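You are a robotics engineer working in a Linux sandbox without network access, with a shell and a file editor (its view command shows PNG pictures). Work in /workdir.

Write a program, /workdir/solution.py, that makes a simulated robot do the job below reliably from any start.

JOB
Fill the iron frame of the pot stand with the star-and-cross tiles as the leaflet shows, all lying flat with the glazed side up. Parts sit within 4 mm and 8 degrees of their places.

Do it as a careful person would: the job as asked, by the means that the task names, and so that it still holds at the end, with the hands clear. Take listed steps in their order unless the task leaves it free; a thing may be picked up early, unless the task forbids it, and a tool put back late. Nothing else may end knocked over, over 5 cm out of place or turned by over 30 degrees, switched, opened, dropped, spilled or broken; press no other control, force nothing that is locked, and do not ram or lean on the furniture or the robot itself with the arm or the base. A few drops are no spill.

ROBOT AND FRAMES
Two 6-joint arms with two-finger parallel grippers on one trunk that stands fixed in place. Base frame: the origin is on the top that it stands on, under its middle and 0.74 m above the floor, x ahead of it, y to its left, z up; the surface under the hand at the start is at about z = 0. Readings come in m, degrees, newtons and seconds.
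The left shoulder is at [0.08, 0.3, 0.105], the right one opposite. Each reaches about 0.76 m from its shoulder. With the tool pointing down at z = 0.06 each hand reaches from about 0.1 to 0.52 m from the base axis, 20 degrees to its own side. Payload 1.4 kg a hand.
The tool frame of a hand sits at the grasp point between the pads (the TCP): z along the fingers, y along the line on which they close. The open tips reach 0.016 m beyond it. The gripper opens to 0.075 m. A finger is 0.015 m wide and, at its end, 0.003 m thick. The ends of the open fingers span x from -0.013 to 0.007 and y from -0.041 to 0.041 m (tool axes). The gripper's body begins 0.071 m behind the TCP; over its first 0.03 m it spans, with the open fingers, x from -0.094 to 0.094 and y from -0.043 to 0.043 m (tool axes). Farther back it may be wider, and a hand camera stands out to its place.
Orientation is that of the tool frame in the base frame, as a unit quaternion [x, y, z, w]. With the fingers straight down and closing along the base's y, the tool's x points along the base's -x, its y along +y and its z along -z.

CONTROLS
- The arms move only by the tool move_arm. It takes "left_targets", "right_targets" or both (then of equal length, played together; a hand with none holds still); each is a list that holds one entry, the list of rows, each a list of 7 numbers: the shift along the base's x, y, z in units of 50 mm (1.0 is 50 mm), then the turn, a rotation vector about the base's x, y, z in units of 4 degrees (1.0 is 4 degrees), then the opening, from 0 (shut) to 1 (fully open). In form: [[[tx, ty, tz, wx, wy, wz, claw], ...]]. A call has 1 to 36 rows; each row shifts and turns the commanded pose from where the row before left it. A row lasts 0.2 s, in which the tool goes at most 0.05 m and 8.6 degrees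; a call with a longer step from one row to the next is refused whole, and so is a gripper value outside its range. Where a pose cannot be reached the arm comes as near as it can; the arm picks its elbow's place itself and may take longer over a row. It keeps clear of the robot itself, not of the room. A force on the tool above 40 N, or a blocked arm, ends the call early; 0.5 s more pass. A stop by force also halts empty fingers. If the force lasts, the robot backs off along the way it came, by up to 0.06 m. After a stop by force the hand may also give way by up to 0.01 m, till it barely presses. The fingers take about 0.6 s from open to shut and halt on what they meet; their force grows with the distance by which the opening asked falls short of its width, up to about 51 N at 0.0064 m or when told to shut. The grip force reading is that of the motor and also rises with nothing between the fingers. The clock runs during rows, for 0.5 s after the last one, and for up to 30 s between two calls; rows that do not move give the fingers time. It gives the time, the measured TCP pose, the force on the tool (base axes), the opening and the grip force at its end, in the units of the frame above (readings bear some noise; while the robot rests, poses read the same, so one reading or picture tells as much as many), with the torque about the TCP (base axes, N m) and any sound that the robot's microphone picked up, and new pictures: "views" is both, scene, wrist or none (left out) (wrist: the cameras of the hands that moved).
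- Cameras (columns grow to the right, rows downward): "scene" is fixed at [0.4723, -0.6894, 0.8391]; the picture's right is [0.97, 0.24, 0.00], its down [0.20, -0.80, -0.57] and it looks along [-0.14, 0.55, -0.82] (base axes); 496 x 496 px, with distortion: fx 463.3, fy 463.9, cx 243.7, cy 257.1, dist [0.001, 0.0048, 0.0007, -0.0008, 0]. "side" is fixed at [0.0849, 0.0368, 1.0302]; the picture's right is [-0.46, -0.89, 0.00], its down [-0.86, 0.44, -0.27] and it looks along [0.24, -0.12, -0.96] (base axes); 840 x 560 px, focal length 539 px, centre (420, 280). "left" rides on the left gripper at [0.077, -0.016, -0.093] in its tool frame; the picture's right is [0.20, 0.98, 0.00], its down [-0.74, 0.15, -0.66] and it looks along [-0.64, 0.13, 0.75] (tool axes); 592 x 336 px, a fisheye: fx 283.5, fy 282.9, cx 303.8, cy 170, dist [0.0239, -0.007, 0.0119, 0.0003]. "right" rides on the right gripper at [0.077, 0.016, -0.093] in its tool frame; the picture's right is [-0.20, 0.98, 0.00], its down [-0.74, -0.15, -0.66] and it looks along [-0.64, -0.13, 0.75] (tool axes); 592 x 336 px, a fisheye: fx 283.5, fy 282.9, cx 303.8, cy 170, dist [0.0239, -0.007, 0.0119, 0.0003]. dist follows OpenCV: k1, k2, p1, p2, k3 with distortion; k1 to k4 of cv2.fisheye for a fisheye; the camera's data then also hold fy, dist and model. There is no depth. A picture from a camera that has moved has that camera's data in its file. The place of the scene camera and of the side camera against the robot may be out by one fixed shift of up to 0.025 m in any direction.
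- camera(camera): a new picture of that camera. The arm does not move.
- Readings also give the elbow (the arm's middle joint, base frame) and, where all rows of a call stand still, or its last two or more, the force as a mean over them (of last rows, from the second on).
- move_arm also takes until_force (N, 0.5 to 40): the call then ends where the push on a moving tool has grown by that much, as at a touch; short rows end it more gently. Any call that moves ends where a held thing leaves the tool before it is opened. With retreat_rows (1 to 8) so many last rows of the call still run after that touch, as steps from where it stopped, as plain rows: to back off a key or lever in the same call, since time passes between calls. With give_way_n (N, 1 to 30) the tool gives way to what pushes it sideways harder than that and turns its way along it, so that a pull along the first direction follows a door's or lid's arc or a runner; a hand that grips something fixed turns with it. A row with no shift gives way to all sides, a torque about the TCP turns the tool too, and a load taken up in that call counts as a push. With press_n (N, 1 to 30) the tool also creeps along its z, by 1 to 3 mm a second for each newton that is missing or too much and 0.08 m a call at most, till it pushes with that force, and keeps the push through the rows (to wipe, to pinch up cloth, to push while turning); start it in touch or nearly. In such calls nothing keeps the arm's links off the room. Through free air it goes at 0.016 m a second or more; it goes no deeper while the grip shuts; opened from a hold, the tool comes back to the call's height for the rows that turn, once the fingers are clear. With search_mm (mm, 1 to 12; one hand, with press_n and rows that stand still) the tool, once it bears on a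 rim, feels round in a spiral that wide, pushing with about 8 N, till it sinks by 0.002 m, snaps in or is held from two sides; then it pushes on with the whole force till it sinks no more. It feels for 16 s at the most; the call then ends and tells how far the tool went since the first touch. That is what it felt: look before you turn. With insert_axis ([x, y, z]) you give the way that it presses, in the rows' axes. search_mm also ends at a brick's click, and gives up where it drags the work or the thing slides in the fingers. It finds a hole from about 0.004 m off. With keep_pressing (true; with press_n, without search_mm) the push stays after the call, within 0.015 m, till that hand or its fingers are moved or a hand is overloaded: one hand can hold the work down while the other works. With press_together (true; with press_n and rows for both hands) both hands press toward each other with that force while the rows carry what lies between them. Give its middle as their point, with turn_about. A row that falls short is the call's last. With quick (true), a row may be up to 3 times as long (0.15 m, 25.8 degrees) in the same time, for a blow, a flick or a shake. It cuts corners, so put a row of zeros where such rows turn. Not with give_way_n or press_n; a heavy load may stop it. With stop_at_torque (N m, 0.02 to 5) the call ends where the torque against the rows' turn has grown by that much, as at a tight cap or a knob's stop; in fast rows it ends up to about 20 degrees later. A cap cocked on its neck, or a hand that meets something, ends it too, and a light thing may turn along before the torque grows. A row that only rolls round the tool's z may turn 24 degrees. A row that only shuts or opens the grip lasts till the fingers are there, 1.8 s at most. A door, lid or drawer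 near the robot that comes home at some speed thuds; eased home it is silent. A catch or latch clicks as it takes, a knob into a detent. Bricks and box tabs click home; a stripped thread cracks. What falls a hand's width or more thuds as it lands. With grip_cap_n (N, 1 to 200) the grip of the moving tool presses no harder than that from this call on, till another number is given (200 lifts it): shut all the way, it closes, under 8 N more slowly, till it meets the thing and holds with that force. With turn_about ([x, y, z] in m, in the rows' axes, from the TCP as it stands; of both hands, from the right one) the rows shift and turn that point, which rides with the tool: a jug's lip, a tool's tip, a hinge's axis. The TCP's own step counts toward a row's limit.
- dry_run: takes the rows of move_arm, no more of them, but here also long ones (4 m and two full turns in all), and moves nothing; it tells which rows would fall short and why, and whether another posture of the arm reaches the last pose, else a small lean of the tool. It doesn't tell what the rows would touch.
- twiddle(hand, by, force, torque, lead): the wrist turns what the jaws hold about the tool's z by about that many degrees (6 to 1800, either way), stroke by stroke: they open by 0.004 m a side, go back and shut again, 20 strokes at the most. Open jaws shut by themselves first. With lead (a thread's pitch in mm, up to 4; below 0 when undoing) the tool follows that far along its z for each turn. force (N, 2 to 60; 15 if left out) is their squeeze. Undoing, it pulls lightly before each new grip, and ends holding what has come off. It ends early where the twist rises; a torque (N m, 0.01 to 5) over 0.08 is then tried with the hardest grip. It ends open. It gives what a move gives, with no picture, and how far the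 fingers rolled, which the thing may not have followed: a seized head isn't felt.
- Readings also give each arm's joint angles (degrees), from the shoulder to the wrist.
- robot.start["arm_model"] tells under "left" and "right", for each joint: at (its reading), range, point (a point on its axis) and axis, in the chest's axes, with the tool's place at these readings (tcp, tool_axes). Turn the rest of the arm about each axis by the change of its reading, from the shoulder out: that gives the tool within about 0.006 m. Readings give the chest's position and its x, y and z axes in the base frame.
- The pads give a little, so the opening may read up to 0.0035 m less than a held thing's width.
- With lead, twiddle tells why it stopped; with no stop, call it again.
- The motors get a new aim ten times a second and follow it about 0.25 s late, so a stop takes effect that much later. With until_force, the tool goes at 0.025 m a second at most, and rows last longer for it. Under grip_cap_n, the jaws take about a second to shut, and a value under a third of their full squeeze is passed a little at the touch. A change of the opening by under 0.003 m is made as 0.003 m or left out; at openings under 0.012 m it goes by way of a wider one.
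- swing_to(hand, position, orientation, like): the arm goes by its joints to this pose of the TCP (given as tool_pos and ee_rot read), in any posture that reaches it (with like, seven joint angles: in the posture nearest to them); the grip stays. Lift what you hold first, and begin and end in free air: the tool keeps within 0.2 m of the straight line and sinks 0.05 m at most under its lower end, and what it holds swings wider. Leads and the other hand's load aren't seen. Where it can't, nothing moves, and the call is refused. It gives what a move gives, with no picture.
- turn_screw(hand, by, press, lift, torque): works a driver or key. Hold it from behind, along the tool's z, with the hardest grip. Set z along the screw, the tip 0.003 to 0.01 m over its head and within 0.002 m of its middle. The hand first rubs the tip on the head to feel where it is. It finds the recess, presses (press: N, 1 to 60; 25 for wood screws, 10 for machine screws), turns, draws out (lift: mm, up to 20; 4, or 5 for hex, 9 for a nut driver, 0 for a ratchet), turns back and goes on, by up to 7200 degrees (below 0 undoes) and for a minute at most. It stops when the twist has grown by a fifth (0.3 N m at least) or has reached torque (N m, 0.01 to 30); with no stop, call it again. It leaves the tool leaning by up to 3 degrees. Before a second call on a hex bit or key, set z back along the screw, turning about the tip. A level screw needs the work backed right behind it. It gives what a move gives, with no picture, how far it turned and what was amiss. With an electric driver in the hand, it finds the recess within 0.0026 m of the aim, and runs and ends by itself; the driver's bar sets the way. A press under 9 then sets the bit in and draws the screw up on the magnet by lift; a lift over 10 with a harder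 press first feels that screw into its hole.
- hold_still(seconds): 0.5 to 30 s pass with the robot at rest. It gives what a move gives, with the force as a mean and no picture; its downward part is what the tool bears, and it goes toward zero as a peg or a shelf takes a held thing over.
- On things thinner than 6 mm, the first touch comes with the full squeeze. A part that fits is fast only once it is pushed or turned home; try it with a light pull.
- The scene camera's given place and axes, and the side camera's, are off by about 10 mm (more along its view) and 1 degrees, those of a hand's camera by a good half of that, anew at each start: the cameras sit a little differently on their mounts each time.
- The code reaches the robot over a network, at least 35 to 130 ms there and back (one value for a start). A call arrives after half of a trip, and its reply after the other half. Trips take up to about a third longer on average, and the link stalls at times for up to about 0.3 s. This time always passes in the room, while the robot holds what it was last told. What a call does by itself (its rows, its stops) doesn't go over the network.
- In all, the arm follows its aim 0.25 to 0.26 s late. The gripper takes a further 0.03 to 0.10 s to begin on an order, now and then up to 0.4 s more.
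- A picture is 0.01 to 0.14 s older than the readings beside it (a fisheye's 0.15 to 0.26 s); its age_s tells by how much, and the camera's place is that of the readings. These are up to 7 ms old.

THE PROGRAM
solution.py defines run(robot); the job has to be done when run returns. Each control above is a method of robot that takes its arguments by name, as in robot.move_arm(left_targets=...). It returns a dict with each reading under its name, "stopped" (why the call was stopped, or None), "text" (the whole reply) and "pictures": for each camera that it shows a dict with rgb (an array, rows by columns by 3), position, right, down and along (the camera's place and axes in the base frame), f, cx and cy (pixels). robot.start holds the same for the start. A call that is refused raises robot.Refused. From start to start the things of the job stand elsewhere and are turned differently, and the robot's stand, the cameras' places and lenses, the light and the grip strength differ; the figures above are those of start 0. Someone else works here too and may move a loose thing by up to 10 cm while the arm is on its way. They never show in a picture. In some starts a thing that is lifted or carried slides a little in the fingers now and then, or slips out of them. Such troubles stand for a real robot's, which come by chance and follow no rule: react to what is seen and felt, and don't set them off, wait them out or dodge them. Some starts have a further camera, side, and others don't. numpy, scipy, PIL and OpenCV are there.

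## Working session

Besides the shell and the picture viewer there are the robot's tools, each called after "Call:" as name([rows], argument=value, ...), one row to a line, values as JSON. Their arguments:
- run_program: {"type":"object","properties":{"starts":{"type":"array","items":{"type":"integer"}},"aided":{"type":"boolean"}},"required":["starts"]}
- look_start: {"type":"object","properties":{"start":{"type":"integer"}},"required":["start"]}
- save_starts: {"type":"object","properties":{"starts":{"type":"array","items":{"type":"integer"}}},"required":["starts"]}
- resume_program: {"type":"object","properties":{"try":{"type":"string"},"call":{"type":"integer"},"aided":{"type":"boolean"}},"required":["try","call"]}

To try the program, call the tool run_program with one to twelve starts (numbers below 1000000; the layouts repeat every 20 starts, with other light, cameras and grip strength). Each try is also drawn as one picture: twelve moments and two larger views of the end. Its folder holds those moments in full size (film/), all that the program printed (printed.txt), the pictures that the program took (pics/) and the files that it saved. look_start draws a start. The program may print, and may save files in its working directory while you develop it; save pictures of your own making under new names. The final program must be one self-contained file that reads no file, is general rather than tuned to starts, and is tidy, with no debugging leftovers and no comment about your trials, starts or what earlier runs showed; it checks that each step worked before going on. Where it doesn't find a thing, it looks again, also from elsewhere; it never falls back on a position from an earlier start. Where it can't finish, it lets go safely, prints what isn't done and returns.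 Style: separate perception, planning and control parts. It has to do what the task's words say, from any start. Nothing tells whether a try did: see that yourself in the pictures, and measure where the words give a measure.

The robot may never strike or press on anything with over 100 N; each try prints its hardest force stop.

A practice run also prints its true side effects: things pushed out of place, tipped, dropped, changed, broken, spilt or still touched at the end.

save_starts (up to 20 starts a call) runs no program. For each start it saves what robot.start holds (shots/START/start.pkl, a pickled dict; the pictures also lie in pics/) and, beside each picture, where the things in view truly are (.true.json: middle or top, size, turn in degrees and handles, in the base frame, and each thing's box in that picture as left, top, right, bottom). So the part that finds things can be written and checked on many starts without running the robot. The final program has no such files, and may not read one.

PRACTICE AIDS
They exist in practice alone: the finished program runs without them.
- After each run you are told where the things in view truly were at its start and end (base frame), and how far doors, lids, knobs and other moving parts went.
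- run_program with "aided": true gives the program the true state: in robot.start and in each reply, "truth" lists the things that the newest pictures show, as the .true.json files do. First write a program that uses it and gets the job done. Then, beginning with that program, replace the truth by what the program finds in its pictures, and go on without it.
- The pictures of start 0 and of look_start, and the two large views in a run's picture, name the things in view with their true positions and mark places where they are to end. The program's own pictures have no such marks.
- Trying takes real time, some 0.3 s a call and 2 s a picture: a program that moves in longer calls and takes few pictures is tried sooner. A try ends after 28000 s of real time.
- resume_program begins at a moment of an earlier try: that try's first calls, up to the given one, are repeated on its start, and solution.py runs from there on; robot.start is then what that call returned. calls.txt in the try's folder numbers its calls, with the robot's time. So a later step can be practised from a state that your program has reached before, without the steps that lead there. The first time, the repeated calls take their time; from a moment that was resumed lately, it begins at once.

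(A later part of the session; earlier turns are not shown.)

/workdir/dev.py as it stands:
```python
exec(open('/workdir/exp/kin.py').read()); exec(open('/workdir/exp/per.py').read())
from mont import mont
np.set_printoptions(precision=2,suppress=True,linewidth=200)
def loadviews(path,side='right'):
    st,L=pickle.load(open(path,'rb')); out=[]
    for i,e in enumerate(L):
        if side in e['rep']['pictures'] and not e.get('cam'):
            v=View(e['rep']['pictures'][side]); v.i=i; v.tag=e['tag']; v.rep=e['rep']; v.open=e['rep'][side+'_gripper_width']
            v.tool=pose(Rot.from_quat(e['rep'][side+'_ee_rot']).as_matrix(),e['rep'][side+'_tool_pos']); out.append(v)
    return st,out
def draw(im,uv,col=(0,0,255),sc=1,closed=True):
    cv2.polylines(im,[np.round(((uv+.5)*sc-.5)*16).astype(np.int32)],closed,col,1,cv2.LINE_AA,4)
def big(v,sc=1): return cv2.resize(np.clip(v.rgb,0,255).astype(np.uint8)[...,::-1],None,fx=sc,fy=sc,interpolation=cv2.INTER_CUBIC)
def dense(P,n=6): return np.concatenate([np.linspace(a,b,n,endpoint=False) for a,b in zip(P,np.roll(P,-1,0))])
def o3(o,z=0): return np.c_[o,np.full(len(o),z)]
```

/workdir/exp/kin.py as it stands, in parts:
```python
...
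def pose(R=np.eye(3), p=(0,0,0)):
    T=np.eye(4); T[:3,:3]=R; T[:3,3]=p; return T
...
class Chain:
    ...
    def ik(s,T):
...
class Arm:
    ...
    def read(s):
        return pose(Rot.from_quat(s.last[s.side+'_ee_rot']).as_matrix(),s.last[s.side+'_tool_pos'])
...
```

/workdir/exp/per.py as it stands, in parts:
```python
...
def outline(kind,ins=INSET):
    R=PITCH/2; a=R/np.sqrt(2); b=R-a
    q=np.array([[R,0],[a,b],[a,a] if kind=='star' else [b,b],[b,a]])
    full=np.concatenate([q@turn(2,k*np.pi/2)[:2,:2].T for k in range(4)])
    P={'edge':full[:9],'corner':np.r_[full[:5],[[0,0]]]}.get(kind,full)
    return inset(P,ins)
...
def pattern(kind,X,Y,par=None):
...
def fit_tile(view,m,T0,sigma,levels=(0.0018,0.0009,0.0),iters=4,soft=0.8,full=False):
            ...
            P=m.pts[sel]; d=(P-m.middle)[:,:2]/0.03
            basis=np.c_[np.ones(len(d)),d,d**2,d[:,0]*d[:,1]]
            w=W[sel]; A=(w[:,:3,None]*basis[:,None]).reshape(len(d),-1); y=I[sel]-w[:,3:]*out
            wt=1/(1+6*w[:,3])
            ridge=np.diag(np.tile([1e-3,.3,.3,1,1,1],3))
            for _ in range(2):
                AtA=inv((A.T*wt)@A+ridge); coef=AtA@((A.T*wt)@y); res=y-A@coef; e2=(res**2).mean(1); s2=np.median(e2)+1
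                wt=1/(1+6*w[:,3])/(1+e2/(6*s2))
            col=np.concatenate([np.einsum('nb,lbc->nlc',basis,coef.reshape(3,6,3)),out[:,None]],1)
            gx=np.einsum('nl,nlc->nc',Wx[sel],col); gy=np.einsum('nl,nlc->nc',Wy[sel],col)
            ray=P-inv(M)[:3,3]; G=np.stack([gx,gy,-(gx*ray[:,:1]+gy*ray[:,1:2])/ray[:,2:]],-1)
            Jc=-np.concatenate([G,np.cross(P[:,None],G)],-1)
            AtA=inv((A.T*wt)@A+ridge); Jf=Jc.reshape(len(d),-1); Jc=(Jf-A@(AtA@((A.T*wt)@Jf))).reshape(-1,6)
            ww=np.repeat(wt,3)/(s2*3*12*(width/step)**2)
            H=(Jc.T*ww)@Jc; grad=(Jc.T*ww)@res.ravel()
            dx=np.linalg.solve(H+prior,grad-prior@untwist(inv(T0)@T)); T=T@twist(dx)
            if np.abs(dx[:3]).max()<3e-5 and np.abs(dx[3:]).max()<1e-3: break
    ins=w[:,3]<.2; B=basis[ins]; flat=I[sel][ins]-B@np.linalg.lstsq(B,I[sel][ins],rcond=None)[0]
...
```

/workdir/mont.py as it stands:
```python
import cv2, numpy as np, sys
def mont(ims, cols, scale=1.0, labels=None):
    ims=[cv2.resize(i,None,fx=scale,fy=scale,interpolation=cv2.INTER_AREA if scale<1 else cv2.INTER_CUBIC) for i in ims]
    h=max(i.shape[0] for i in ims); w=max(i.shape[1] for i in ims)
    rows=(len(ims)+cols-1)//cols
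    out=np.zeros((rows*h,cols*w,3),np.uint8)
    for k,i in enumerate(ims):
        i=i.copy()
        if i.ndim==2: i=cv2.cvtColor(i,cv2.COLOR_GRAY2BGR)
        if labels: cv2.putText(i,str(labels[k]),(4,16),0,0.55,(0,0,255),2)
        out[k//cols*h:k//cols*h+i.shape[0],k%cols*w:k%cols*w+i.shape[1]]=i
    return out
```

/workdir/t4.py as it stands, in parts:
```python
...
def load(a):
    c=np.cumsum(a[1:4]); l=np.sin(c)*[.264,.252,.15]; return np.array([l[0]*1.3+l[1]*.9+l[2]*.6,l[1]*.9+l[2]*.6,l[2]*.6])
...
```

View /workdir/v/a.png

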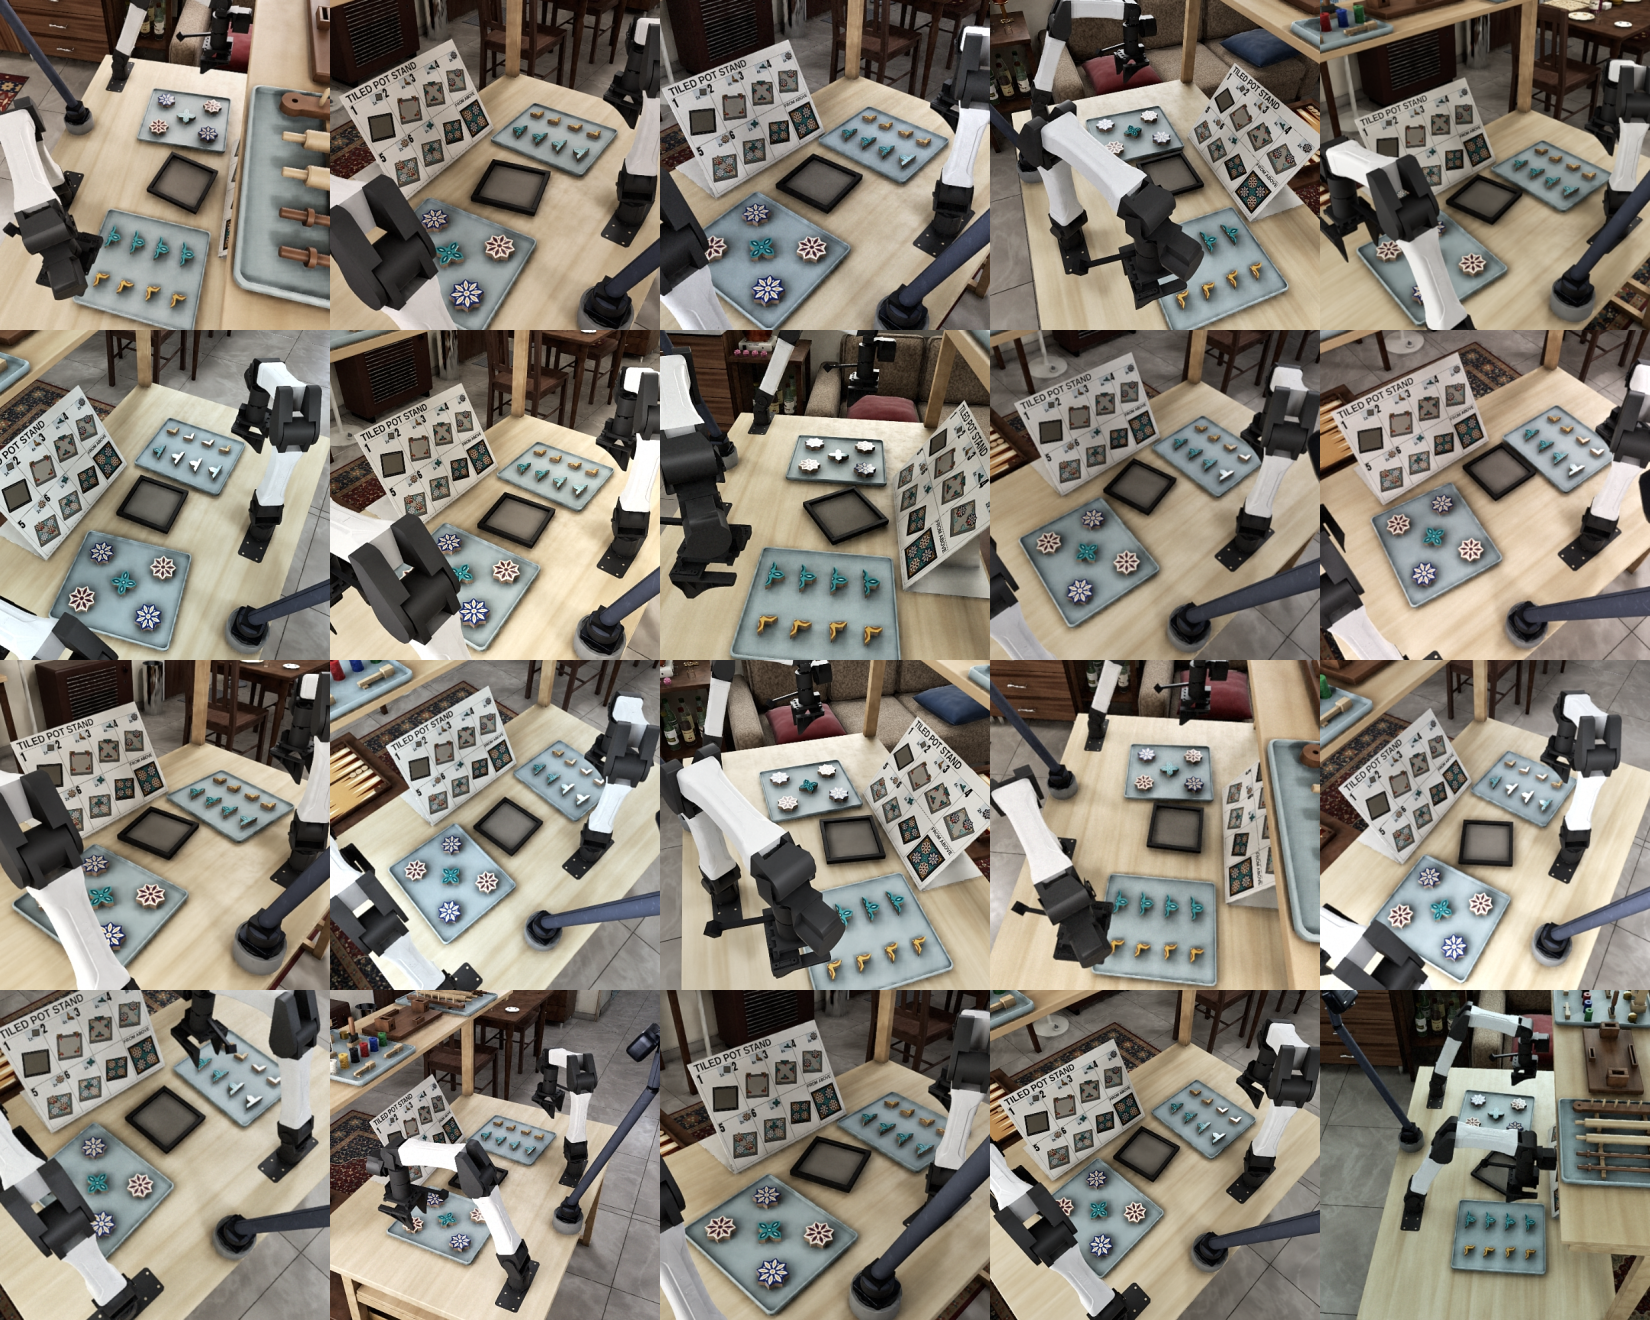

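```bash
cd /workdir; python - <<'E'
from dev import *
for s in (2,14,6):
    st,L=pickle.load(open(f'runs/004_start{s}/log.pkl','rb')); ch=Chain(st['arm_model']['right'],np.array(st['chest position']))
    rd=lambda e:np.degrees(ch.ik(pose(Rot.from_quat(e['rep']['right_ee_rot']).as_matrix(),e['rep']['right_tool_pos'])))
    I=[i for i,e in enumerate(L) if e['tag']=='step']; q0=np.degrees(ch.ik(L[I[0]-1]['T'])); sg=np.array([1,1,-1,1,1,1])
    print(s,q0,ch.base,ch.shoulder,ch.links,ch.offset,np.degrees(ch.limits).T)
    for i in I[4:]:
        print('%5.1f'%(np.degrees(ch.ik(L[i]['T']))-q0)[0],*[(rd(L[i+k])-q0)*sg for k in (-1,0,1,2)])
E
```

```text
2 [11.77 24.15 73.95 81.91  0.   11.77] [ 0.06 -0.3   0.1 ] 0.020014244927051342 [0.26 0.25 0.07] [0.04 0.   0.17] [[-148.01  -88.    -11.77  -74.23  -88.   -118.  ]
 [ 172.99  118.    161.23  101.77   88.    118.  ]]
  0.6 [ 0.16  0.19  0.14 -0.03  0.11 -0.07] [ 0.41  0.27  0.21  0.1   0.2  -0.05] [ 0.42  0.28  0.22  0.1   0.2  -0.04] [0.27 0.3  0.25 0.11 0.2  0.04]
 -0.6 [ 0.22  0.26  0.17  0.04  0.09 -0.01] [ 0.1   0.21  0.09 -0.03 -0.14 -0.02] [-0.03  0.16  0.03 -0.07 -0.25 -0.03] [ 0.23  0.22  0.12 -0.02 -0.14 -0.12]
  0.7 [ 0.07  0.21  0.05 -0.05 -0.02 -0.04] [0.36 0.28 0.22 0.1  0.2  0.02] [0.4  0.38 0.37 0.26 0.18 0.06] [0.27 0.3  0.25 0.11 0.2  0.16]
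 -0.7 [ 0.12  0.21  0.07 -0.    0.09  0.12] [-0.01  0.26  0.12  0.04 -0.27 -0.35] [-0.02  0.18 -0.27 -0.27 -0.27 -0.25] [ 0.17  0.15 -0.3  -0.25 -0.16 -0.17]
  0.8 [ 0.14  0.18 -0.27 -0.22 -0.05 -0.2 ] [ 0.41  0.2  -0.23 -0.16  0.18 -0.04] [ 0.47  0.24 -0.15 -0.12  0.18  0.13] [ 0.32  0.2  -0.27 -0.21  0.06  0.09]
 -0.8 [ 0.23  0.19 -0.28 -0.22  0.06 -0.  ] [ 0.03  0.11 -0.78 -0.55 -0.07  0.03] [-0.06  0.04 -0.91 -0.74 -0.16 -0.06] [ 0.02  0.01 -0.92 -0.73 -0.16 -0.1 ]
  1.0 [ 0.2   0.02 -0.86 -0.52  0.04  0.09] [ 0.7   0.11 -0.7  -0.16  0.33  0.24] [ 0.87  0.21 -0.53  0.18  0.5   0.42] [ 0.62  0.1  -0.63  0.07  0.41  0.39]
 -1.0 [ 0.57  0.03 -0.7  -0.08  0.33  0.34] [-0.19  0.1  -0.65 -0.44 -0.18 -0.19] [-0.24 -0.13 -0.92 -0.77 -0.47 -0.58] [ 0.04 -0.04 -0.86 -0.66 -0.38 -0.54]
  1.5 [ 0.17 -0.1  -0.89 -0.68 -0.02 -0.18] [ 1.14 -0.04 -0.63  0.12  0.55  0.46] [ 1.28 -0.03 -0.51  0.39  0.74  0.71] [ 0.99 -0.12 -0.67  0.18  0.66  0.54]
 -1.5 [ 0.55 -0.06 -0.57 -0.19  0.4   0.32] [-0.7  -0.61 -1.38 -0.86 -0.45 -0.47] [-0.75 -0.72 -1.36 -1.06 -0.97 -0.98] [-0.35 -0.72 -1.34 -0.97 -0.63 -0.81]
14 [17.48  7.4  95.52 77.08  0.   17.48] [ 0.06 -0.3   0.1 ] 0.02001424492705134 [0.26 0.25 0.07] [0.04 0.   0.17] [[-147.99  -88.    -11.77  -74.23  -88.   -118.  ]
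 [ 173.01  118.    161.23  101.77   88.    118.  ]]
  0.6 [-0.06  0.26  0.46  0.15  0.25 -0.52] [ 0.09  0.35  0.51  0.27  0.33 -0.48] [ 0.11  0.35  0.52  0.27  0.33 -0.46] [ 0.05  0.35  0.54  0.29  0.33 -0.41]
 -0.6 [-0.    0.29  0.49  0.19  0.36 -0.46] [-0.19  0.26  0.34  0.04  0.25 -0.54] [-0.2   0.2   0.17 -0.18  0.29 -0.54] [ 0.01  0.24  0.16 -0.09  0.36 -0.33]
  0.7 [-0.01  0.25  0.21 -0.05  0.36 -0.36] [ 0.14  0.31  0.19 -0.02  0.33 -0.44] [ 0.14  0.3   0.21  0.    0.33 -0.44] [ 0.04  0.32  0.27  0.09  0.44 -0.41]
 -0.7 [-0.02  0.2   0.15 -0.05  0.36 -0.36] [-0.15  0.15  0.21 -0.09  0.29 -0.49] [-0.16  0.17  0.22 -0.11  0.29 -0.5 ] [ 0.04  0.25  0.19 -0.07  0.36 -0.41]
  0.8 [-0.02  0.33  0.33  0.21  0.29 -0.48] [ 0.34  0.38  0.37  0.49  0.44 -0.23] [ 0.39  0.33  0.33  0.5   0.44 -0.18] [ 0.19  0.37  0.41  0.5   0.33 -0.27]
 -0.8 [ 0.08  0.28  0.39  0.47  0.37 -0.38] [-0.2   0.19  0.37 -0.    0.18 -0.54] [-0.28  0.2   0.4  -0.12  0.1  -0.62] [-0.08  0.21  0.28 -0.11  0.18 -0.42]
  1.0 [-0.07  0.27  0.38  0.18  0.22 -0.41] [ 0.34  0.43  0.64  0.59  0.48 -0.35] [ 0.57  0.47  0.7   0.73  0.8  -0.11] [ 0.24  0.32  0.68  0.57  0.66 -0.22]
 -1.0 [ 0.18  0.3   0.66  0.31  0.62 -0.17] [-0.46  0.31  0.3  -0.08  0.14 -0.58] [-0.61  0.15  0.18 -0.36 -0.12 -0.84] [-0.26  0.14  0.18 -0.18  0.07 -0.61]
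  1.5 [ 0.09  0.3   0.36  0.17  0.33 -0.37] [0.99 1.03 1.3  1.09 1.06 0.31] [1.09 0.96 1.24 1.07 1.31 0.64] [0.71 0.97 1.36 0.89 1.16 0.48]
 -1.5 [0.33 0.91 0.88 0.36 0.84 0.1 ] [-1.04 -0.13 -0.16 -0.57 -0.2  -0.69] [-1.19 -0.18 -0.13 -0.73 -0.61 -1.08] [-0.72 -0.04 -0.1  -0.56 -0.45 -0.95]
6 [12.63 14.71 86.8  78.49  0.   12.63] [ 0.06 -0.3   0.11] 0.019962464777677134 [0.26 0.25 0.07] [0.04 0.   0.17] [[-147.99  -87.98  -11.78  -74.24  -88.   -118.  ]
 [ 173.01  118.02  161.22  101.76   88.    118.  ]]
  0.6 [ 0.18  0.46  0.47  0.13 -0.03 -0.04] [0.41 0.62 0.64 0.26 0.06 0.07] [0.42 0.6  0.61 0.26 0.06 0.07] [0.35 0.54 0.57 0.17 0.09 0.01]
 -0.6 [ 0.18  0.53  0.55  0.15  0.09 -0.17] [-0.06  0.55  0.42 -0.04 -0.14 -0.17] [-0.24  0.52  0.32 -0.16 -0.36 -0.24] [-0.01  0.57  0.34 -0.06 -0.27 -0.24]
  0.7 [ 0.22  0.55  0.36  0.03 -0.05 -0.13] [0.48 0.48 0.25 0.02 0.06 0.02] [0.55 0.51 0.3  0.07 0.17 0.09] [ 0.33  0.52  0.33  0.05  0.06 -0.13]
 -0.7 [ 0.32  0.49  0.31  0.07  0.06 -0.14] [-0.09  0.47  0.3   0.03 -0.16 -0.2 ] [-0.17  0.46  0.3   0.01 -0.27 -0.28] [ 0.07  0.56  0.38  0.13 -0.19 -0.27]
  0.8 [ 0.37  0.46  0.27  0.03 -0.05 -0.09] [ 0.76  0.45  0.28  0.24  0.26 -0.04] [0.83 0.49 0.33 0.36 0.23 0.03] [0.54 0.51 0.38 0.28 0.26 0.08]
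 -0.8 [ 0.32  0.54  0.39  0.24  0.15 -0.02] [-0.24  0.5   0.29 -0.03 -0.27 -0.24] [-0.3   0.45  0.13 -0.3  -0.47 -0.41] [ 0.07  0.47  0.19 -0.22 -0.25 -0.27]
  1.0 [ 0.23  0.55  0.2  -0.04 -0.19 -0.22] [ 0.82  0.55  0.38  0.47  0.21 -0.09] [0.91 0.56 0.5  0.6  0.32 0.11] [0.62 0.45 0.4  0.36 0.26 0.16]
 -1.0 [0.41 0.49 0.47 0.37 0.15 0.07] [-0.36  0.48  0.24 -0.17 -0.25 -0.24] [-0.41  0.44  0.16 -0.37 -0.45 -0.41] [-0.08  0.49  0.19 -0.26 -0.36 -0.42]
  1.5 [ 0.26  0.45  0.21 -0.04 -0.16 -0.2 ] [1.49 1.01 0.91 0.78 0.73 0.47] [1.67 1.14 1.02 1.1  1.12 0.76] [0.7  1.03 0.96 0.67 0.65 0.59]
 -1.5 [0.42 1.06 0.72 0.29 0.21 0.3 ] [-0.58  0.22 -0.21 -0.53 -0.45 -0.57] [-0.6  -0.05 -0.43 -0.85 -0.6  -0.83] [-0.04  0.06 -0.41 -0.68 -0.42 -0.61]
```

```bash
mkdir -p /workdir/src; cd /workdir/src; cat > 0_head.py <<'E'
"""Lays the star-and-cross tiles into the iron frame of the pot stand.

All lengths are in metres and all angles in radians; a pose is a 4 x 4 matrix.
A tile's pose lies on its glazed face, at the centre of its pattern. The frame's
pose lies on the table under its middle, x along the side that leads away from
the robot.
"""
import itertools

import cv2
import numpy as np
from numpy.linalg import inv, norm
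from scipy.spatial.transform import Rotation

MM = 0.001
DEG = np.pi / 180


# =============================================================================
# Geometry
# =============================================================================

def pose(rotation=np.eye(3), position=(0, 0, 0)):
    T = np.eye(4)
    T[:3, :3] = rotation
    T[:3, 3] = position
    return T


def turn(axis, angle):
    """Rotation matrix (or an array of them) about coordinate axis 0, 1 or 2."""
    angle = np.asarray(angle, float)
    j, k = (axis + 1) % 3, (axis + 2) % 3
    R = np.zeros(angle.shape + (3, 3))
    R[..., axis, axis] = 1
    R[..., j, j] = R[..., k, k] = np.cos(angle)
    R[..., k, j] = np.sin(angle)
    R[..., j, k] = -np.sin(angle)
    return R


def level(x=0.0, y=0.0, z=0.0, yaw=0.0):
    return pose(turn(2, yaw), (x, y, z))


def downward(x, y, z, yaw=0.0, lean=0.0):
    """A tool pose with the fingers down, leaning forward about their closing line."""
    return pose(turn(2, yaw) @ turn(1, np.pi - lean), (x, y, z))


def raised(T, height):
    return level(z=height) @ T


def yaw_of(T):
    return np.arctan2(T[1, 0] - T[0, 1], T[0, 0] + T[1, 1])


def tilt_of(T):
    return np.arccos(np.clip(T[2, 2], -1, 1))


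def levelled(T, z):
    return level(T[0, 3], T[1, 3], z, yaw_of(T))


def wrap(angle, period=2 * np.pi):
    return (angle + period / 2) % period - period / 2


def twist(v):
    return pose(Rotation.from_rotvec(v[3:]).as_matrix(), v[:3])


def untwist(T):
    return np.r_[T[:3, 3], Rotation.from_matrix(T[:3, :3]).as_rotvec()]


def difference(A, B):
    """Shift and rotation vector, in base axes, that take pose A to pose B."""
    spin = Rotation.from_matrix(B[:3, :3] @ A[:3, :3].T).as_rotvec()
    return np.r_[B[:3, 3] - A[:3, 3], spin]


def moved(T, d):
    """The inverse of difference()."""
    return pose(Rotation.from_rotvec(d[3:]).as_matrix() @ T[:3, :3], T[:3, 3] + d[:3])


def apply(T, points):
    return points @ T[:3, :3].T + T[:3, 3]


def at_height(xy, z=0.0):
    return np.concatenate([xy, np.full(xy.shape[:-1] + (1,), z)], -1)


def grid(xs, ys):
    return np.stack(np.meshgrid(xs, ys), -1)


def spread(x, y, z, roll, pitch, yaw):
    """Standard deviations of a pose, given in millimetres and degrees."""
    return np.array([x * MM, y * MM, z * MM, roll * DEG, pitch * DEG, yaw * DEG])


def jacobian(f, n, step=1e-5):
    """Value and forward-difference Jacobian of f at the zero vector of length n."""
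    value = f(np.zeros(n))
    return value, np.stack([(f(e * step) - value) / step for e in np.eye(n)], -1)


def depth_in(polygon, points):
    """Distance of points from a polygon's border: positive inside, negative outside."""
    nearest = np.full(points.shape[:-1], np.inf)
    inside = np.zeros(points.shape[:-1], bool)
    for a, b in zip(polygon, np.roll(polygon, -1, 0)):
        e = b - a
        dx, dy = points[..., 0] - a[0], points[..., 1] - a[1]
        t = np.clip((dx * e[0] + dy * e[1]) / (e @ e), 0, 1)
        nearest = np.minimum(nearest, np.hypot(dx - t * e[0], dy - t * e[1]))
        inside ^= ((dy >= 0) != (dy >= e[1])) & ((dx * e[1] - dy * e[0]) * e[1] < 0)
    return np.where(inside, nearest, -nearest)


def along_border(polygon, per_side):
    ends = zip(polygon, np.roll(polygon, -1, 0))
    return np.concatenate([np.linspace(a, b, per_side, endpoint=False) for a, b in ends])


# =============================================================================
# The kit and the leaflet
# =============================================================================

PITCH = 72 * MM             # period of the star-and-cross pattern
JOINT = 0.6 * MM            # each tile is this much smaller all round than its cell
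THICKNESS = 16 * MM
TRAY_FLOOR = 6 * MM
FRAME_OUTER, FRAME_INNER = 84.5 * MM, 72.5 * MM
FRAME_RIM, FRAME_FLOOR = 18 * MM, 6 * MM
LAID_TOP = FRAME_FLOOR + THICKNESS

# Shape, then the colours of the ground, the petals and the petals' eyes.
TEAL = ((45, 125, 130), (12, 58, 72), (150, 195, 200))
SORTS = {
    'yellow corner': ('corner', ((200, 155, 60), (115, 62, 28), (230, 220, 195))),
    'teal edge': ('edge', TEAL),
    'blue star': ('star', ((25, 28, 95), (225, 225, 222), (185, 150, 70))),
    'cream star': ('star', ((225, 220, 212), (110, 45, 30), (25, 25, 100))),
    'teal cross': ('cross', TEAL),
}
SYMMETRY = {'corner': 1, 'edge': 1, 'star': 8, 'cross': 4}


def places(x, y, yaw, quarters):
    return [level(yaw=k * np.pi / 2) @ level(x, y, LAID_TOP, yaw) for k in quarters]


# The leaflet's steps in their order, each with its places in the frame.
LEAFLET = {
    'yellow corner': places(-PITCH, -PITCH, 0, range(4)),
    'teal edge': places(0, -PITCH, 0, range(4)),
    'blue star': places(PITCH / 2, -PITCH / 2, 0, (0, 2)),
    'cream star': places(PITCH / 2, PITCH / 2, 0, (0, 2)),
    'teal cross': places(0, 0, 0, (0,)),
}


def outline_of(shape):
    """An edge tile is the +y half of a cross, a corner tile its +x +y quarter."""
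    tip = PITCH / 2
    a = tip / np.sqrt(2)
    b = tip - a
    quarter = np.array([[tip, 0], [a, b], [a, a] if shape == 'star' else [b, b], [b, a]])
    whole = np.concatenate([quarter @ turn(2, k * np.pi / 2)[:2, :2].T for k in range(4)])
    cell = {'edge': whole[:9], 'corner': np.r_[whole[:5], [[0, 0]]]}.get(shape, whole)
    side = np.roll(cell, -1, 0) - cell
    after = side[:, ::-1] * (-1, 1) / norm(side, axis=1)[:, None]
    before = np.roll(after, 1, 0)
    return cell + JOINT * (after + before) / (1 + (after * before).sum(1))[:, None]


def painting_of(shape, points):
    """How deep points lie within the petals and within the petals' eyes."""
    radius = norm(points, axis=-1) / MM
    bearing = np.arctan2(points[..., 1], points[..., 0])
    sector = np.pi / (4 if shape == 'star' else 2)

    def petals(start, end, half_width, phase=0.0):
        angle = wrap(bearing + phase, sector)
        share = (radius * np.cos(angle) - start) / (end - start)
        depth = half_width * np.sin(np.pi * share) - np.abs(radius * np.sin(angle))
        return np.where((share > 0) & (share < 1), depth, -1)

    if shape == 'star':
        outer = np.maximum(petals(7, 31.5, 4.5), petals(17, 23, 1.2, sector / 2))
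        inner = petals(12, 26, 2)
    else:
        outer, inner = petals(7, 32, 6), petals(12.5, 26.5, 2)
    return np.maximum(5.2 - radius, outer) * MM, np.maximum(2.7 - radius, inner) * MM


E
cat > 1_see.py <<'E'
# =============================================================================
# Perception: single pictures
# =============================================================================

TEXEL = 0.5 * MM
BACKDROP = (125, 140, 148)

# The hand cameras' nominal mounts, in the tool frame.
MOUNTS = {
    'right': twist(np.r_[0.077, 0.016, -0.093, np.radians([-29.55, -36.25, 96.82])]),
    'left': twist(np.r_[0.077, -0.016, -0.093, np.radians([-34.36, -27.98, 74.72])]),
}
# The two fingers' silhouettes as a hand camera sees them: the finger's side,
# and its corners in mm (tool x, distance from the gripping face, tool z).
FINGER_BORDERS = (
    (1, ((-52.74, 1.78, -45), (-9.11, -0.16, 13.82), (5.8, 0.03, 16.31), (6.7, 2.58, 16.42),
         (8.4, 6.71, -13.24), (8.44, 19.32, -43.7)), (24, 4, 2, 12, 24)),
    (-1, ((5.34, 24.47, -56), (6.83, 22.62, -47.56), (6.96, 7.15, -11.06), (6.7, 2.58, 16.42),
          (5.8, 0.03, 16.31), (-6.27, -0.25, 15.14), (-58.33, 2.54, -45)), (8, 24, 12, 2, 6, 24)),
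)
# Sections through a finger in mm: tool z, least x, greatest x, thickness.
FINGER_SECTIONS = ((16.5, -6.5, 6.7, 2.6), (-12, -31, 8, 7), (-52, -62, 9, 27), (-70, -62, 12, 28))
PALM_ROW = 285              # the gripper's body fills the picture below this row


def blur(image, sigma):
    return cv2.GaussianBlur(image, (0, 0), sigma) if sigma > 0.05 else image


def sample(image, pixels):
    return cv2.remap(image, np.ascontiguousarray(pixels, np.float32), None, cv2.INTER_LINEAR)


class View:
    """A hand camera's fisheye picture, the camera's pose and a mask of what is not hidden."""

    def __init__(self, picture, camera):
        self.rgb = picture['rgb'].astype(np.float32)
        self.grey = self.rgb.mean(2)
        self.focal = np.array([picture['f'], picture.get('fy', picture['f'])])
        self.centre = np.array([picture['cx'], picture['cy']])
        self.lens = np.r_[np.asarray(picture['dist'], float)[::-1], 1]
        self.camera = camera
        self.clear = np.zeros(self.grey.shape, np.float32)
        self.clear[3:PALM_ROW, 3:-3] = 1

    def pixels(self, T, points):
        """Where the points of a thing at pose T show in the picture."""
        P = apply(inv(self.camera) @ T, points)
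        radius = np.hypot(P[..., 0], P[..., 1]) + 1e-12
        angle = np.minimum(np.arctan2(radius, P[..., 2]), 1.5)
        scale = angle * np.polyval(self.lens, angle * angle) / radius
        return P[..., :2] * scale[..., None] * self.focal + self.centre

    def share_seen(self, T, points):
        return sample(self.clear, self.pixels(T, points)[None]).mean()

    def hide(self, T, convex_parts, margin=3):
        cover = np.zeros(self.clear.shape, np.uint8)
        for part in convex_parts:
            corners = self.pixels(T, part).round().astype(np.int32)
            cv2.fillConvexPoly(cover, cv2.convexHull(corners), 1)
        self.clear[cv2.dilate(cover, np.ones((2 * margin + 1,) * 2, np.uint8)) > 0] = 0

    def hide_fingers(self, tool, opening):
        parts = []
        for side in (1, -1):
            rings = [np.array([[x * MM, side * (y * MM + opening / 2), z * MM]
                               for x in (back, front) for y in (0, thick)])
                     for z, back, front, thick in FINGER_SECTIONS]
            parts += [np.r_[a, b] for a, b in zip(rings, rings[1:])]
        self.hide(tool, parts)


def fit_dark_border(view, start, sigma, border, reaches):
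    """Fits the pose of a black thing to the edges between it and its brighter ground.

    border(T, reach) gives points on the edges and points a little further along them,
    with the bright side on the left. Returns the pose, its information matrix and
    the numbers of points that match and that are in sight.
    """
    T, prior = start, np.diag(sigma ** -2.0)
    for reach in reaches:
        points, ahead = border(T, reach)
        at = view.pixels(T, points)
        tangent = view.pixels(T, ahead) - at
        tangent /= norm(tangent, axis=1)[:, None] + 1e-12
        normal = tangent[:, ::-1] * (1, -1)
        steps = np.arange(-reach - 2, reach + 2.01, 0.5)
        line = at[:, None] + steps[:, None] * normal[:, None]
        profile = sum(sample(view.grey, line + k * tangent[:, None]) for k in (-1, 0, 1)) / 3
        profile = cv2.GaussianBlur(profile, (7, 1), 1.0)
        rise = profile[:, 2:] - profile[:, :-2]
        row = np.arange(len(at))
        peak = (rise / (profile[:, :-2] + 25))[:, 3:-3].argmax(1) + 3
        for _ in range(3):
            climb = np.stack([rise[row, peak + k] for k in (-1, 0, 1)]).argmax(0) - 1
            peak = np.clip(peak + climb, 2, rise.shape[1] - 3)
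        a, b, c = (rise[row, peak + k] for k in (-1, 0, 1))
        offset = steps[peak + 1] + np.clip((c - a) / np.maximum(2 * (2 * b - a - c), 1e-6), -1, 1) / 2
        hits = at + offset[:, None] * normal
        in_sight = sample(view.clear, hits[None])[0] > 0.99
        good = in_sight & (b > 6) & (profile[row, np.maximum(peak - 4, 0)] < 75)
        if good.sum() < 15:
            return start, np.zeros((6, 6)), 0, in_sight.sum()
        points, hits, normal = points[good], hits[good], normal[good]
        for sweep in range(5):
            miss, J = jacobian(
                lambda d: ((view.pixels(T @ twist(d), points) - hits) * normal).sum(1), 6)
            scale = max(0.3, reach / (2 + 2 * sweep))
            weighted = J.T / (1 + (miss / scale) ** 2) ** 2 / (2 * scale) ** 2
            pull = weighted @ miss + prior @ untwist(inv(start) @ T)
            T = T @ twist(-np.linalg.solve(weighted @ J + prior, pull))
    return T, weighted @ J, (np.abs(miss) < 0.8).sum(), in_sight.sum()


def fit_mount(picture, side, opening):
    """The camera's true pose in the tool frame, from the open fingers' silhouettes."""
    hand = 1 if side == 'right' else -1
    points, ahead = [], []
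    for finger, corners, counts in FINGER_BORDERS:
        corners = (np.array(corners) * MM + (0, opening / 2, 0)) * (1, finger * hand, 1)
        for a, b, count in zip(corners, corners[1:], counts):
            share = (0.08 + 0.84 * (np.arange(count) + 0.5) / count)[:, None]
            points.append(a + share * (b - a))
            ahead.append(points[-1] + 0.01 * hand * (b - a))
    border = np.concatenate(points), np.concatenate(ahead)
    T, _, matched, _ = fit_dark_border(
        View(picture, np.eye(4)), inv(MOUNTS[side]), spread(5, 5, 5, 0.6, 0.6, 0.6),
        lambda T, reach: border, (24, 16, 10, 6, 4, 2, 2))
    return inv(T), matched / len(border[0])


class Shape:
    """A tile's face as shares of ground, petal, eye and surroundings on a fine grid."""

    def __init__(self, name):
        self.name = name
        self.outline = outline_of(name)
        low = np.floor(self.outline.min(0) / TEXEL) - 8
        high = np.ceil(self.outline.max(0) / TEXEL) + 8
        axes = [np.arange(a, b + 1) * TEXEL for a, b in zip(low, high)]
        fine = grid(*[(axis[:, None] + (np.arange(4) - 1.5) * TEXEL / 4).ravel() for axis in axes])
        tile, petal, eye = (np.clip(depth / (TEXEL / 4) + 0.5, 0, 1)
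                            for depth in (depth_in(self.outline, fine), *painting_of(name, fine)))
        layers = np.stack([tile * (1 - petal), tile * (petal - eye), tile * eye, 1 - tile], -1)
        self.layers = cv2.resize(layers.astype(np.float32), (len(axes[0]), len(axes[1])),
                                 interpolation=cv2.INTER_AREA)
        self.points = at_height(grid(*axes))
        self.depth = depth_in(self.outline, self.points[..., :2])
        self.face = self.points[::4, ::4][self.depth[::4, ::4] > 0]
        self.middle = self.face.mean(0)
        self.radius = norm(self.outline - self.middle[:2], axis=1).max()
        hub = np.full(2, JOINT * 2)
        wedges = [np.array([hub, a, b]) for a, b in zip(self.outline, np.roll(self.outline, -1, 0))]
        self.solid = [np.r_[at_height(w), at_height(w, -THICKNESS)] for w in wedges]


SHAPES = {name: Shape(name) for name in SYMMETRY}


def shape_of(sort):
    return SHAPES[SORTS[sort][0]]


class Sighting:
    """A thing's pose as fitted to one picture, and how well the picture fixes it."""

    def __init__(self, T, information, quality, seen, colours=None):
        self.T, self.information = T, information
        self.quality, self.seen, self.colours = quality, seen, colours


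def fit_tile(view, shape, start, sigma, levels=(1.8 * MM, 0.9 * MM, 0)):
    """Aligns a tile's painted face with the picture, from coarse to fine.

    The colours are estimated along with the pose, so light and glare do not matter.
    """
    T, prior = start, np.diag(sigma ** -2.0)
    ring = ((shape.depth < -0.6 * MM) & (shape.depth > -2.5 * MM)).astype(np.float32)[..., None]
    ring_weight = blur(ring, 3)[..., None] + 1e-6
    ridge = np.diag(np.tile([1e-3, 0.3, 0.3, 1, 1, 1], 3))
    for smoothing in np.array(levels) / TEXEL:
        corner = view.pixels(T, shape.middle + np.r_[np.zeros((1, 3)), np.eye(3)[:2] * TEXEL])
        stretch = corner[1:] - corner[0]
        haze = 0.64 * inv(stretch @ stretch.T + 1e-3 * np.eye(2)) + (smoothing ** 2 + 0.02) * np.eye(2)
        width = np.sqrt(haze.trace() / 2)
        taps = np.arange(-min(int(4 * width) + 1, 20), min(int(4 * width) + 1, 20) + 1)
        offsets = grid(taps, taps)
        kernel = np.exp(-0.5 * ((offsets @ inv(haze)) * offsets).sum(-1))
        layers = cv2.filter2D(shape.layers, -1, kernel / kernel.sum(), borderType=cv2.BORDER_REPLICATE)
        slope_y, slope_x = np.gradient(layers, TEXEL, axis=(0, 1))
        stride = max(1, int(width + 0.5))
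        wanted = np.zeros(shape.depth.shape, bool)
        wanted[::stride, ::stride] = shape.depth[::stride, ::stride] > -0.6 * MM
        for _ in range(5):
            pixels = view.pixels(T, shape.points)
            raw = sample(view.rgb, pixels)
            used = wanted & (blur(sample(view.clear, pixels), smoothing) > 0.9)
            if used.sum() < 0.1 * wanted.sum() + 20:
                return None
            shown = blur(raw, smoothing)[used]
            around = (blur(raw * ring, 3) / ring_weight)[used]
            points, share = shape.points[used], layers[used]
            d = (points - shape.middle)[:, :2] / (30 * MM)
            smooth = np.c_[np.ones(len(d)), d, d ** 2, d.prod(1)]
            design = (share[:, :3, None] * smooth[:, None]).reshape(len(d), -1)
            target = shown - share[:, 3:] * around
            weight = trust = 1 / (1 + 6 * share[:, 3])
            for _ in range(2):
                solver = inv((design.T * weight) @ design + ridge) @ (design.T * weight)
                paint = solver @ target
                miss = target - design @ paint
                error = (miss ** 2).mean(1)
                noise = np.median(error) + 1
                weight = trust / (1 + error / (6 * noise))
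            paint = paint.reshape(3, 6, 3)
            colours = np.concatenate([np.einsum('nb,lbc->nlc', smooth, paint), around[:, None]], 1)
            gx, gy = (np.einsum('nl,nlc->nc', slope[used], colours) for slope in (slope_x, slope_y))
            ray = points - (inv(T) @ view.camera)[:3, 3]
            gradient = np.stack([gx, gy, -(gx * ray[:, :1] + gy * ray[:, 1:2]) / ray[:, 2:]], -1)
            J = -np.concatenate([gradient, np.cross(points[:, None], gradient)], -1).reshape(len(d), -1)
            J = (J - design @ (solver @ J)).reshape(-1, 6)
            weighted = J.T * np.repeat(weight, 3) / (36 * noise * (width / stride) ** 2)
            pull = weighted @ miss.ravel() - prior @ untwist(inv(start) @ T)
            step = np.linalg.solve(weighted @ J + prior, pull)
            T = T @ twist(step)
            if np.all(np.abs(step) < spread(0.05, 0.05, 0.05, 0.1, 0.1, 0.1)):
                break
    plain = shown - smooth @ np.linalg.lstsq(smooth, shown, rcond=None)[0]
    quality = 1 - (error @ trust) / ((plain ** 2).mean(1) @ trust + 1e-6)
    mean_colours = np.einsum('nl,nlc->lc', share, colours) / (share.sum(0)[:, None] + 1e-6)
    return Sighting(T, weighted @ J, quality, used.sum() / wanted.sum(), mean_colours)


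def features(image):
    """Edge directions regardless of contrast, and hues, each as a vector of at most unit length."""
    gx, gy = (cv2.Sobel(image, cv2.CV_32F, k, 1 - k) / 8 for k in (1, 0))
    xx, yy, xy = (gx * gx).mean(-1), (gy * gy).mean(-1), (gx * gy).mean(-1)
    edges = np.stack([xx - yy, 2 * xy], -1) / (xx + yy + 25)[..., None]
    red, green, blue = np.moveaxis(image, -1, 0)
    hue = np.stack([red - green, (red + green) / 2 - blue], -1) / (image.mean(-1) + 30)[..., None]
    return edges, hue / np.sqrt((hue ** 2).sum(-1) + 0.16)[..., None]


class Plan:
    """A picture redrawn as seen from straight above a plane, for finding tiles in it."""

    def __init__(self, view, plane, half_size, cell):
        self.plane, self.cell = plane, cell
        self.axis = np.arange(-round(half_size / cell), round(half_size / cell) + 1) * cell
        pixels = view.pixels(plane, at_height(grid(self.axis, self.axis)))
        self.clear = sample(view.clear, pixels)
        self.fields = [f * self.clear[..., None] for f in features(blur(sample(view.rgb, pixels), 0.7))]

    def scores(self, sort, yaw, least_seen):
        """How well the edges and the hues agree, with the tile's middle at each cell."""
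        shape = shape_of(sort)
        reach = int((shape.radius + 3 * MM) / self.cell)
        steps = np.arange(-reach, reach + 1) * self.cell
        at = (grid(steps, steps) @ turn(2, yaw)[:2, :2] + (shape.middle - shape.points[0, 0])[:2]) / TEXEL
        tile = sample(blur(shape.layers[..., :3], 0.8 * self.cell / TEXEL), at)
        cover = tile.sum(-1, keepdims=True)
        image = tile @ np.float32(SORTS[sort][1]) + (1 - cover) * np.float32(BACKDROP)
        edges, hue = features(image)
        result = []
        for field, template in zip(self.fields, (edges, hue * cover)):
            energy = (template ** 2).sum(-1)
            match = sum(cv2.filter2D(field[..., k], -1, template[..., k], borderType=cv2.BORDER_CONSTANT)
                        for k in range(2))
            seen = cv2.filter2D(self.clear, -1, energy, borderType=cv2.BORDER_CONSTANT)
            result.append(match / np.maximum(seen, least_seen * energy.sum()))
        return result

    def peaks(self, sort, yaws, count, least_seen=0.7, radius=np.inf):
        """The best few (score, pose) for a sort of tile."""
        maps = []
        for yaw in yaws:
            edges, hue = self.scores(sort, yaw, least_seen)
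            maps.append(edges + 0.3 * np.minimum(hue, 1))
        cells = grid(self.axis, self.axis)
        best = np.where(norm(cells, axis=-1) < radius, np.max(maps, 0), -1)
        found = []
        for _ in range(count):
            index = np.unravel_index(best.argmax(), best.shape)
            yaw = yaws[np.argmax([m[index] for m in maps])]
            T = self.plane @ level(*cells[index], 0, yaw) @ level(*-shape_of(sort).middle)
            found.append((best[index], T))
            best[norm(cells - cells[index], axis=-1) < 15 * MM] = -1
        return found


E
cd ..; cat > dev.py <<'E'
import pickle,time,glob,json,sys
for _f in sorted(glob.glob('/workdir/src/[0-9]*.py')): exec(compile(open(_f).read(),_f,'exec'))
from mont import mont
np.set_printoptions(precision=2,suppress=True,linewidth=200)
def draw(im,uv,col=(0,0,255),sc=1,closed=True):
    cv2.polylines(im,[np.round(((uv+.5)*sc-.5)*16).astype(np.int32)],closed,col,1,cv2.LINE_AA,4)
def big(v,sc=1): return cv2.resize(np.clip(v.rgb,0,255).astype(np.uint8)[...,::-1],None,fx=sc,fy=sc,interpolation=cv2.INTER_CUBIC)
def truth_pose(t):
    if 'tray' in t['name']: return None,None
    if 'frame' in t['name']: return 'frame',level(*t['centre'][:2],0,np.radians(t['yaw'])+np.pi/2)
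    s=t['name'][:-5]; T=level(*t['centre'][:2],t['foot_top_z'][1],np.radians(t['yaw'])); o=shape_of(s).outline
    return s,T@level(*-(o.min(0)+o.max(0))/2)
def toolpose(rep,side): return pose(Rotation.from_quat(rep[side+'_ee_rot']).as_matrix(),rep[side+'_tool_pos'])
E
cat > t7.py <<'E'
from dev import *
XS=pickle.load(open('v/fingers.pkl','rb'))[1]
for s in range(20):
    st=pickle.load(open(f'shots/{s}/start.pkl','rb'))
    for side in('left','right'):
        X,q=fit_mount(st['pictures'][side],side,st[side+'_gripper_width']); d=difference(XS[s,side],X)
        if q<.8 or norm(d[:3])>.001: print(s,side,'%.2f'%q,d[:3]*1000,d[3:]/DEG)
ims=[]
for s in (2,14):
    st,L=pickle.load(open(f'runs/004_start{s}/log.pkl','rb'))
    for e in [e for e in L if e['tag']=='view'][::2]:
        rep=e['rep']; tool=toolpose(rep,'right'); v=View(rep['pictures']['right'],tool@XS[s,'right']); v.hide_fingers(tool,rep['right_gripper_width'])
        t0=time.time(); c=v.camera[:3,3]+v.camera[:3,2]*.1; P=Plan(v,level(c[0],c[1],.022),.24,.0015); im=big(v); out=[]
        for sort in SORTS:
            n=SYMMETRY[SORTS[sort][0]]
            for sc,T in P.peaks(sort,np.arange(0,360/n,11.25 if n>1 else 15)*DEG,5):
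                if sc<.45: continue
                f=fit_tile(v,shape_of(sort),T,spread(10,10,15,5,5,8))
                if f is None: continue
                d=min([norm(truth_pose(t)[1][:2,3]-f.T[:2,3]) for t in rep['truth'] if truth_pose(t)[0]==sort]+[1])
                out.append('%s %.2f q%.2f s%.1f d%.0f'%(sort[0]+sort.split()[1][:2],sc,f.quality,f.seen,d*1000))
                if f.quality>.75: draw(im,v.pixels(f.T,at_height(shape_of(sort).outline)))
        print(s,'%.1fs'%(time.time()-t0),' | '.join(out)); ims.append(im)
cv2.imwrite('v/a.png',mont(ims,3))
E
python t7.py
```

```text
1 left 0.73 [-0.31 -0.71 -0.58] [-0.24  0.27 -0.23]
2 left 0.75 [-0.07  0.08 -0.28] [0.03 0.12 0.02]
3 left 0.73 [-0.02 -0.24  0.06] [-0.07 -0.02 -0.08]
5 left 0.75 [0.13 0.45 0.11] [ 0.09 -0.07  0.17]
6 left 0.80 [ 0.03 -0.64 -1.67] [-0.32  0.34 -0.12]
7 left 0.75 [12.95  2.03 -0.16] [0.28 0.19 0.  ]
8 left 0.76 [-0.15 -0.48 -0.09] [-0.11  0.07 -0.18]
9 left 0.73 [-0.2  -0.66  0.13] [-0.14  0.02 -0.26]
11 left 0.79 [ 0.17  0.29 -0.11] [ 0.04 -0.03  0.12]
14 left 0.79 [ 0.08  0.09 -0.08] [-0.   -0.01  0.04]
17 left 0.67 [ 0.    0.09 -0.02] [0.   0.02 0.04]
19 right 0.86 [ 3.5   2.77 -5.9 ] [-0.15  0.22  0.14]Traceback (most recent call last):
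  File "/workdir/t7.py", line 20, in <module>
    d=min([norm(truth_pose(t)[1][:2,3]-f.T[:2,3]) for t in rep['truth'] if truth_pose(t)[0]==sort]+[1])
                                                                           ~~~~~~~~~~^^^
  File "/workdir/dev.py", line 11, in truth_pose
    s=t['name'][:-5]; T=level(*t['centre'][:2],t['foot_top_z'][1],np.radians(t['yaw'])); o=shape_of(s).outline
                                                                                           ~~~~~~~~^^^
  File "/workdir/src/1_see.py", line 163, in shape_of
    return SHAPES[SORTS[sort][0]]
                  ~~~~~^^^^^^
KeyError: 'pot stand le'
```

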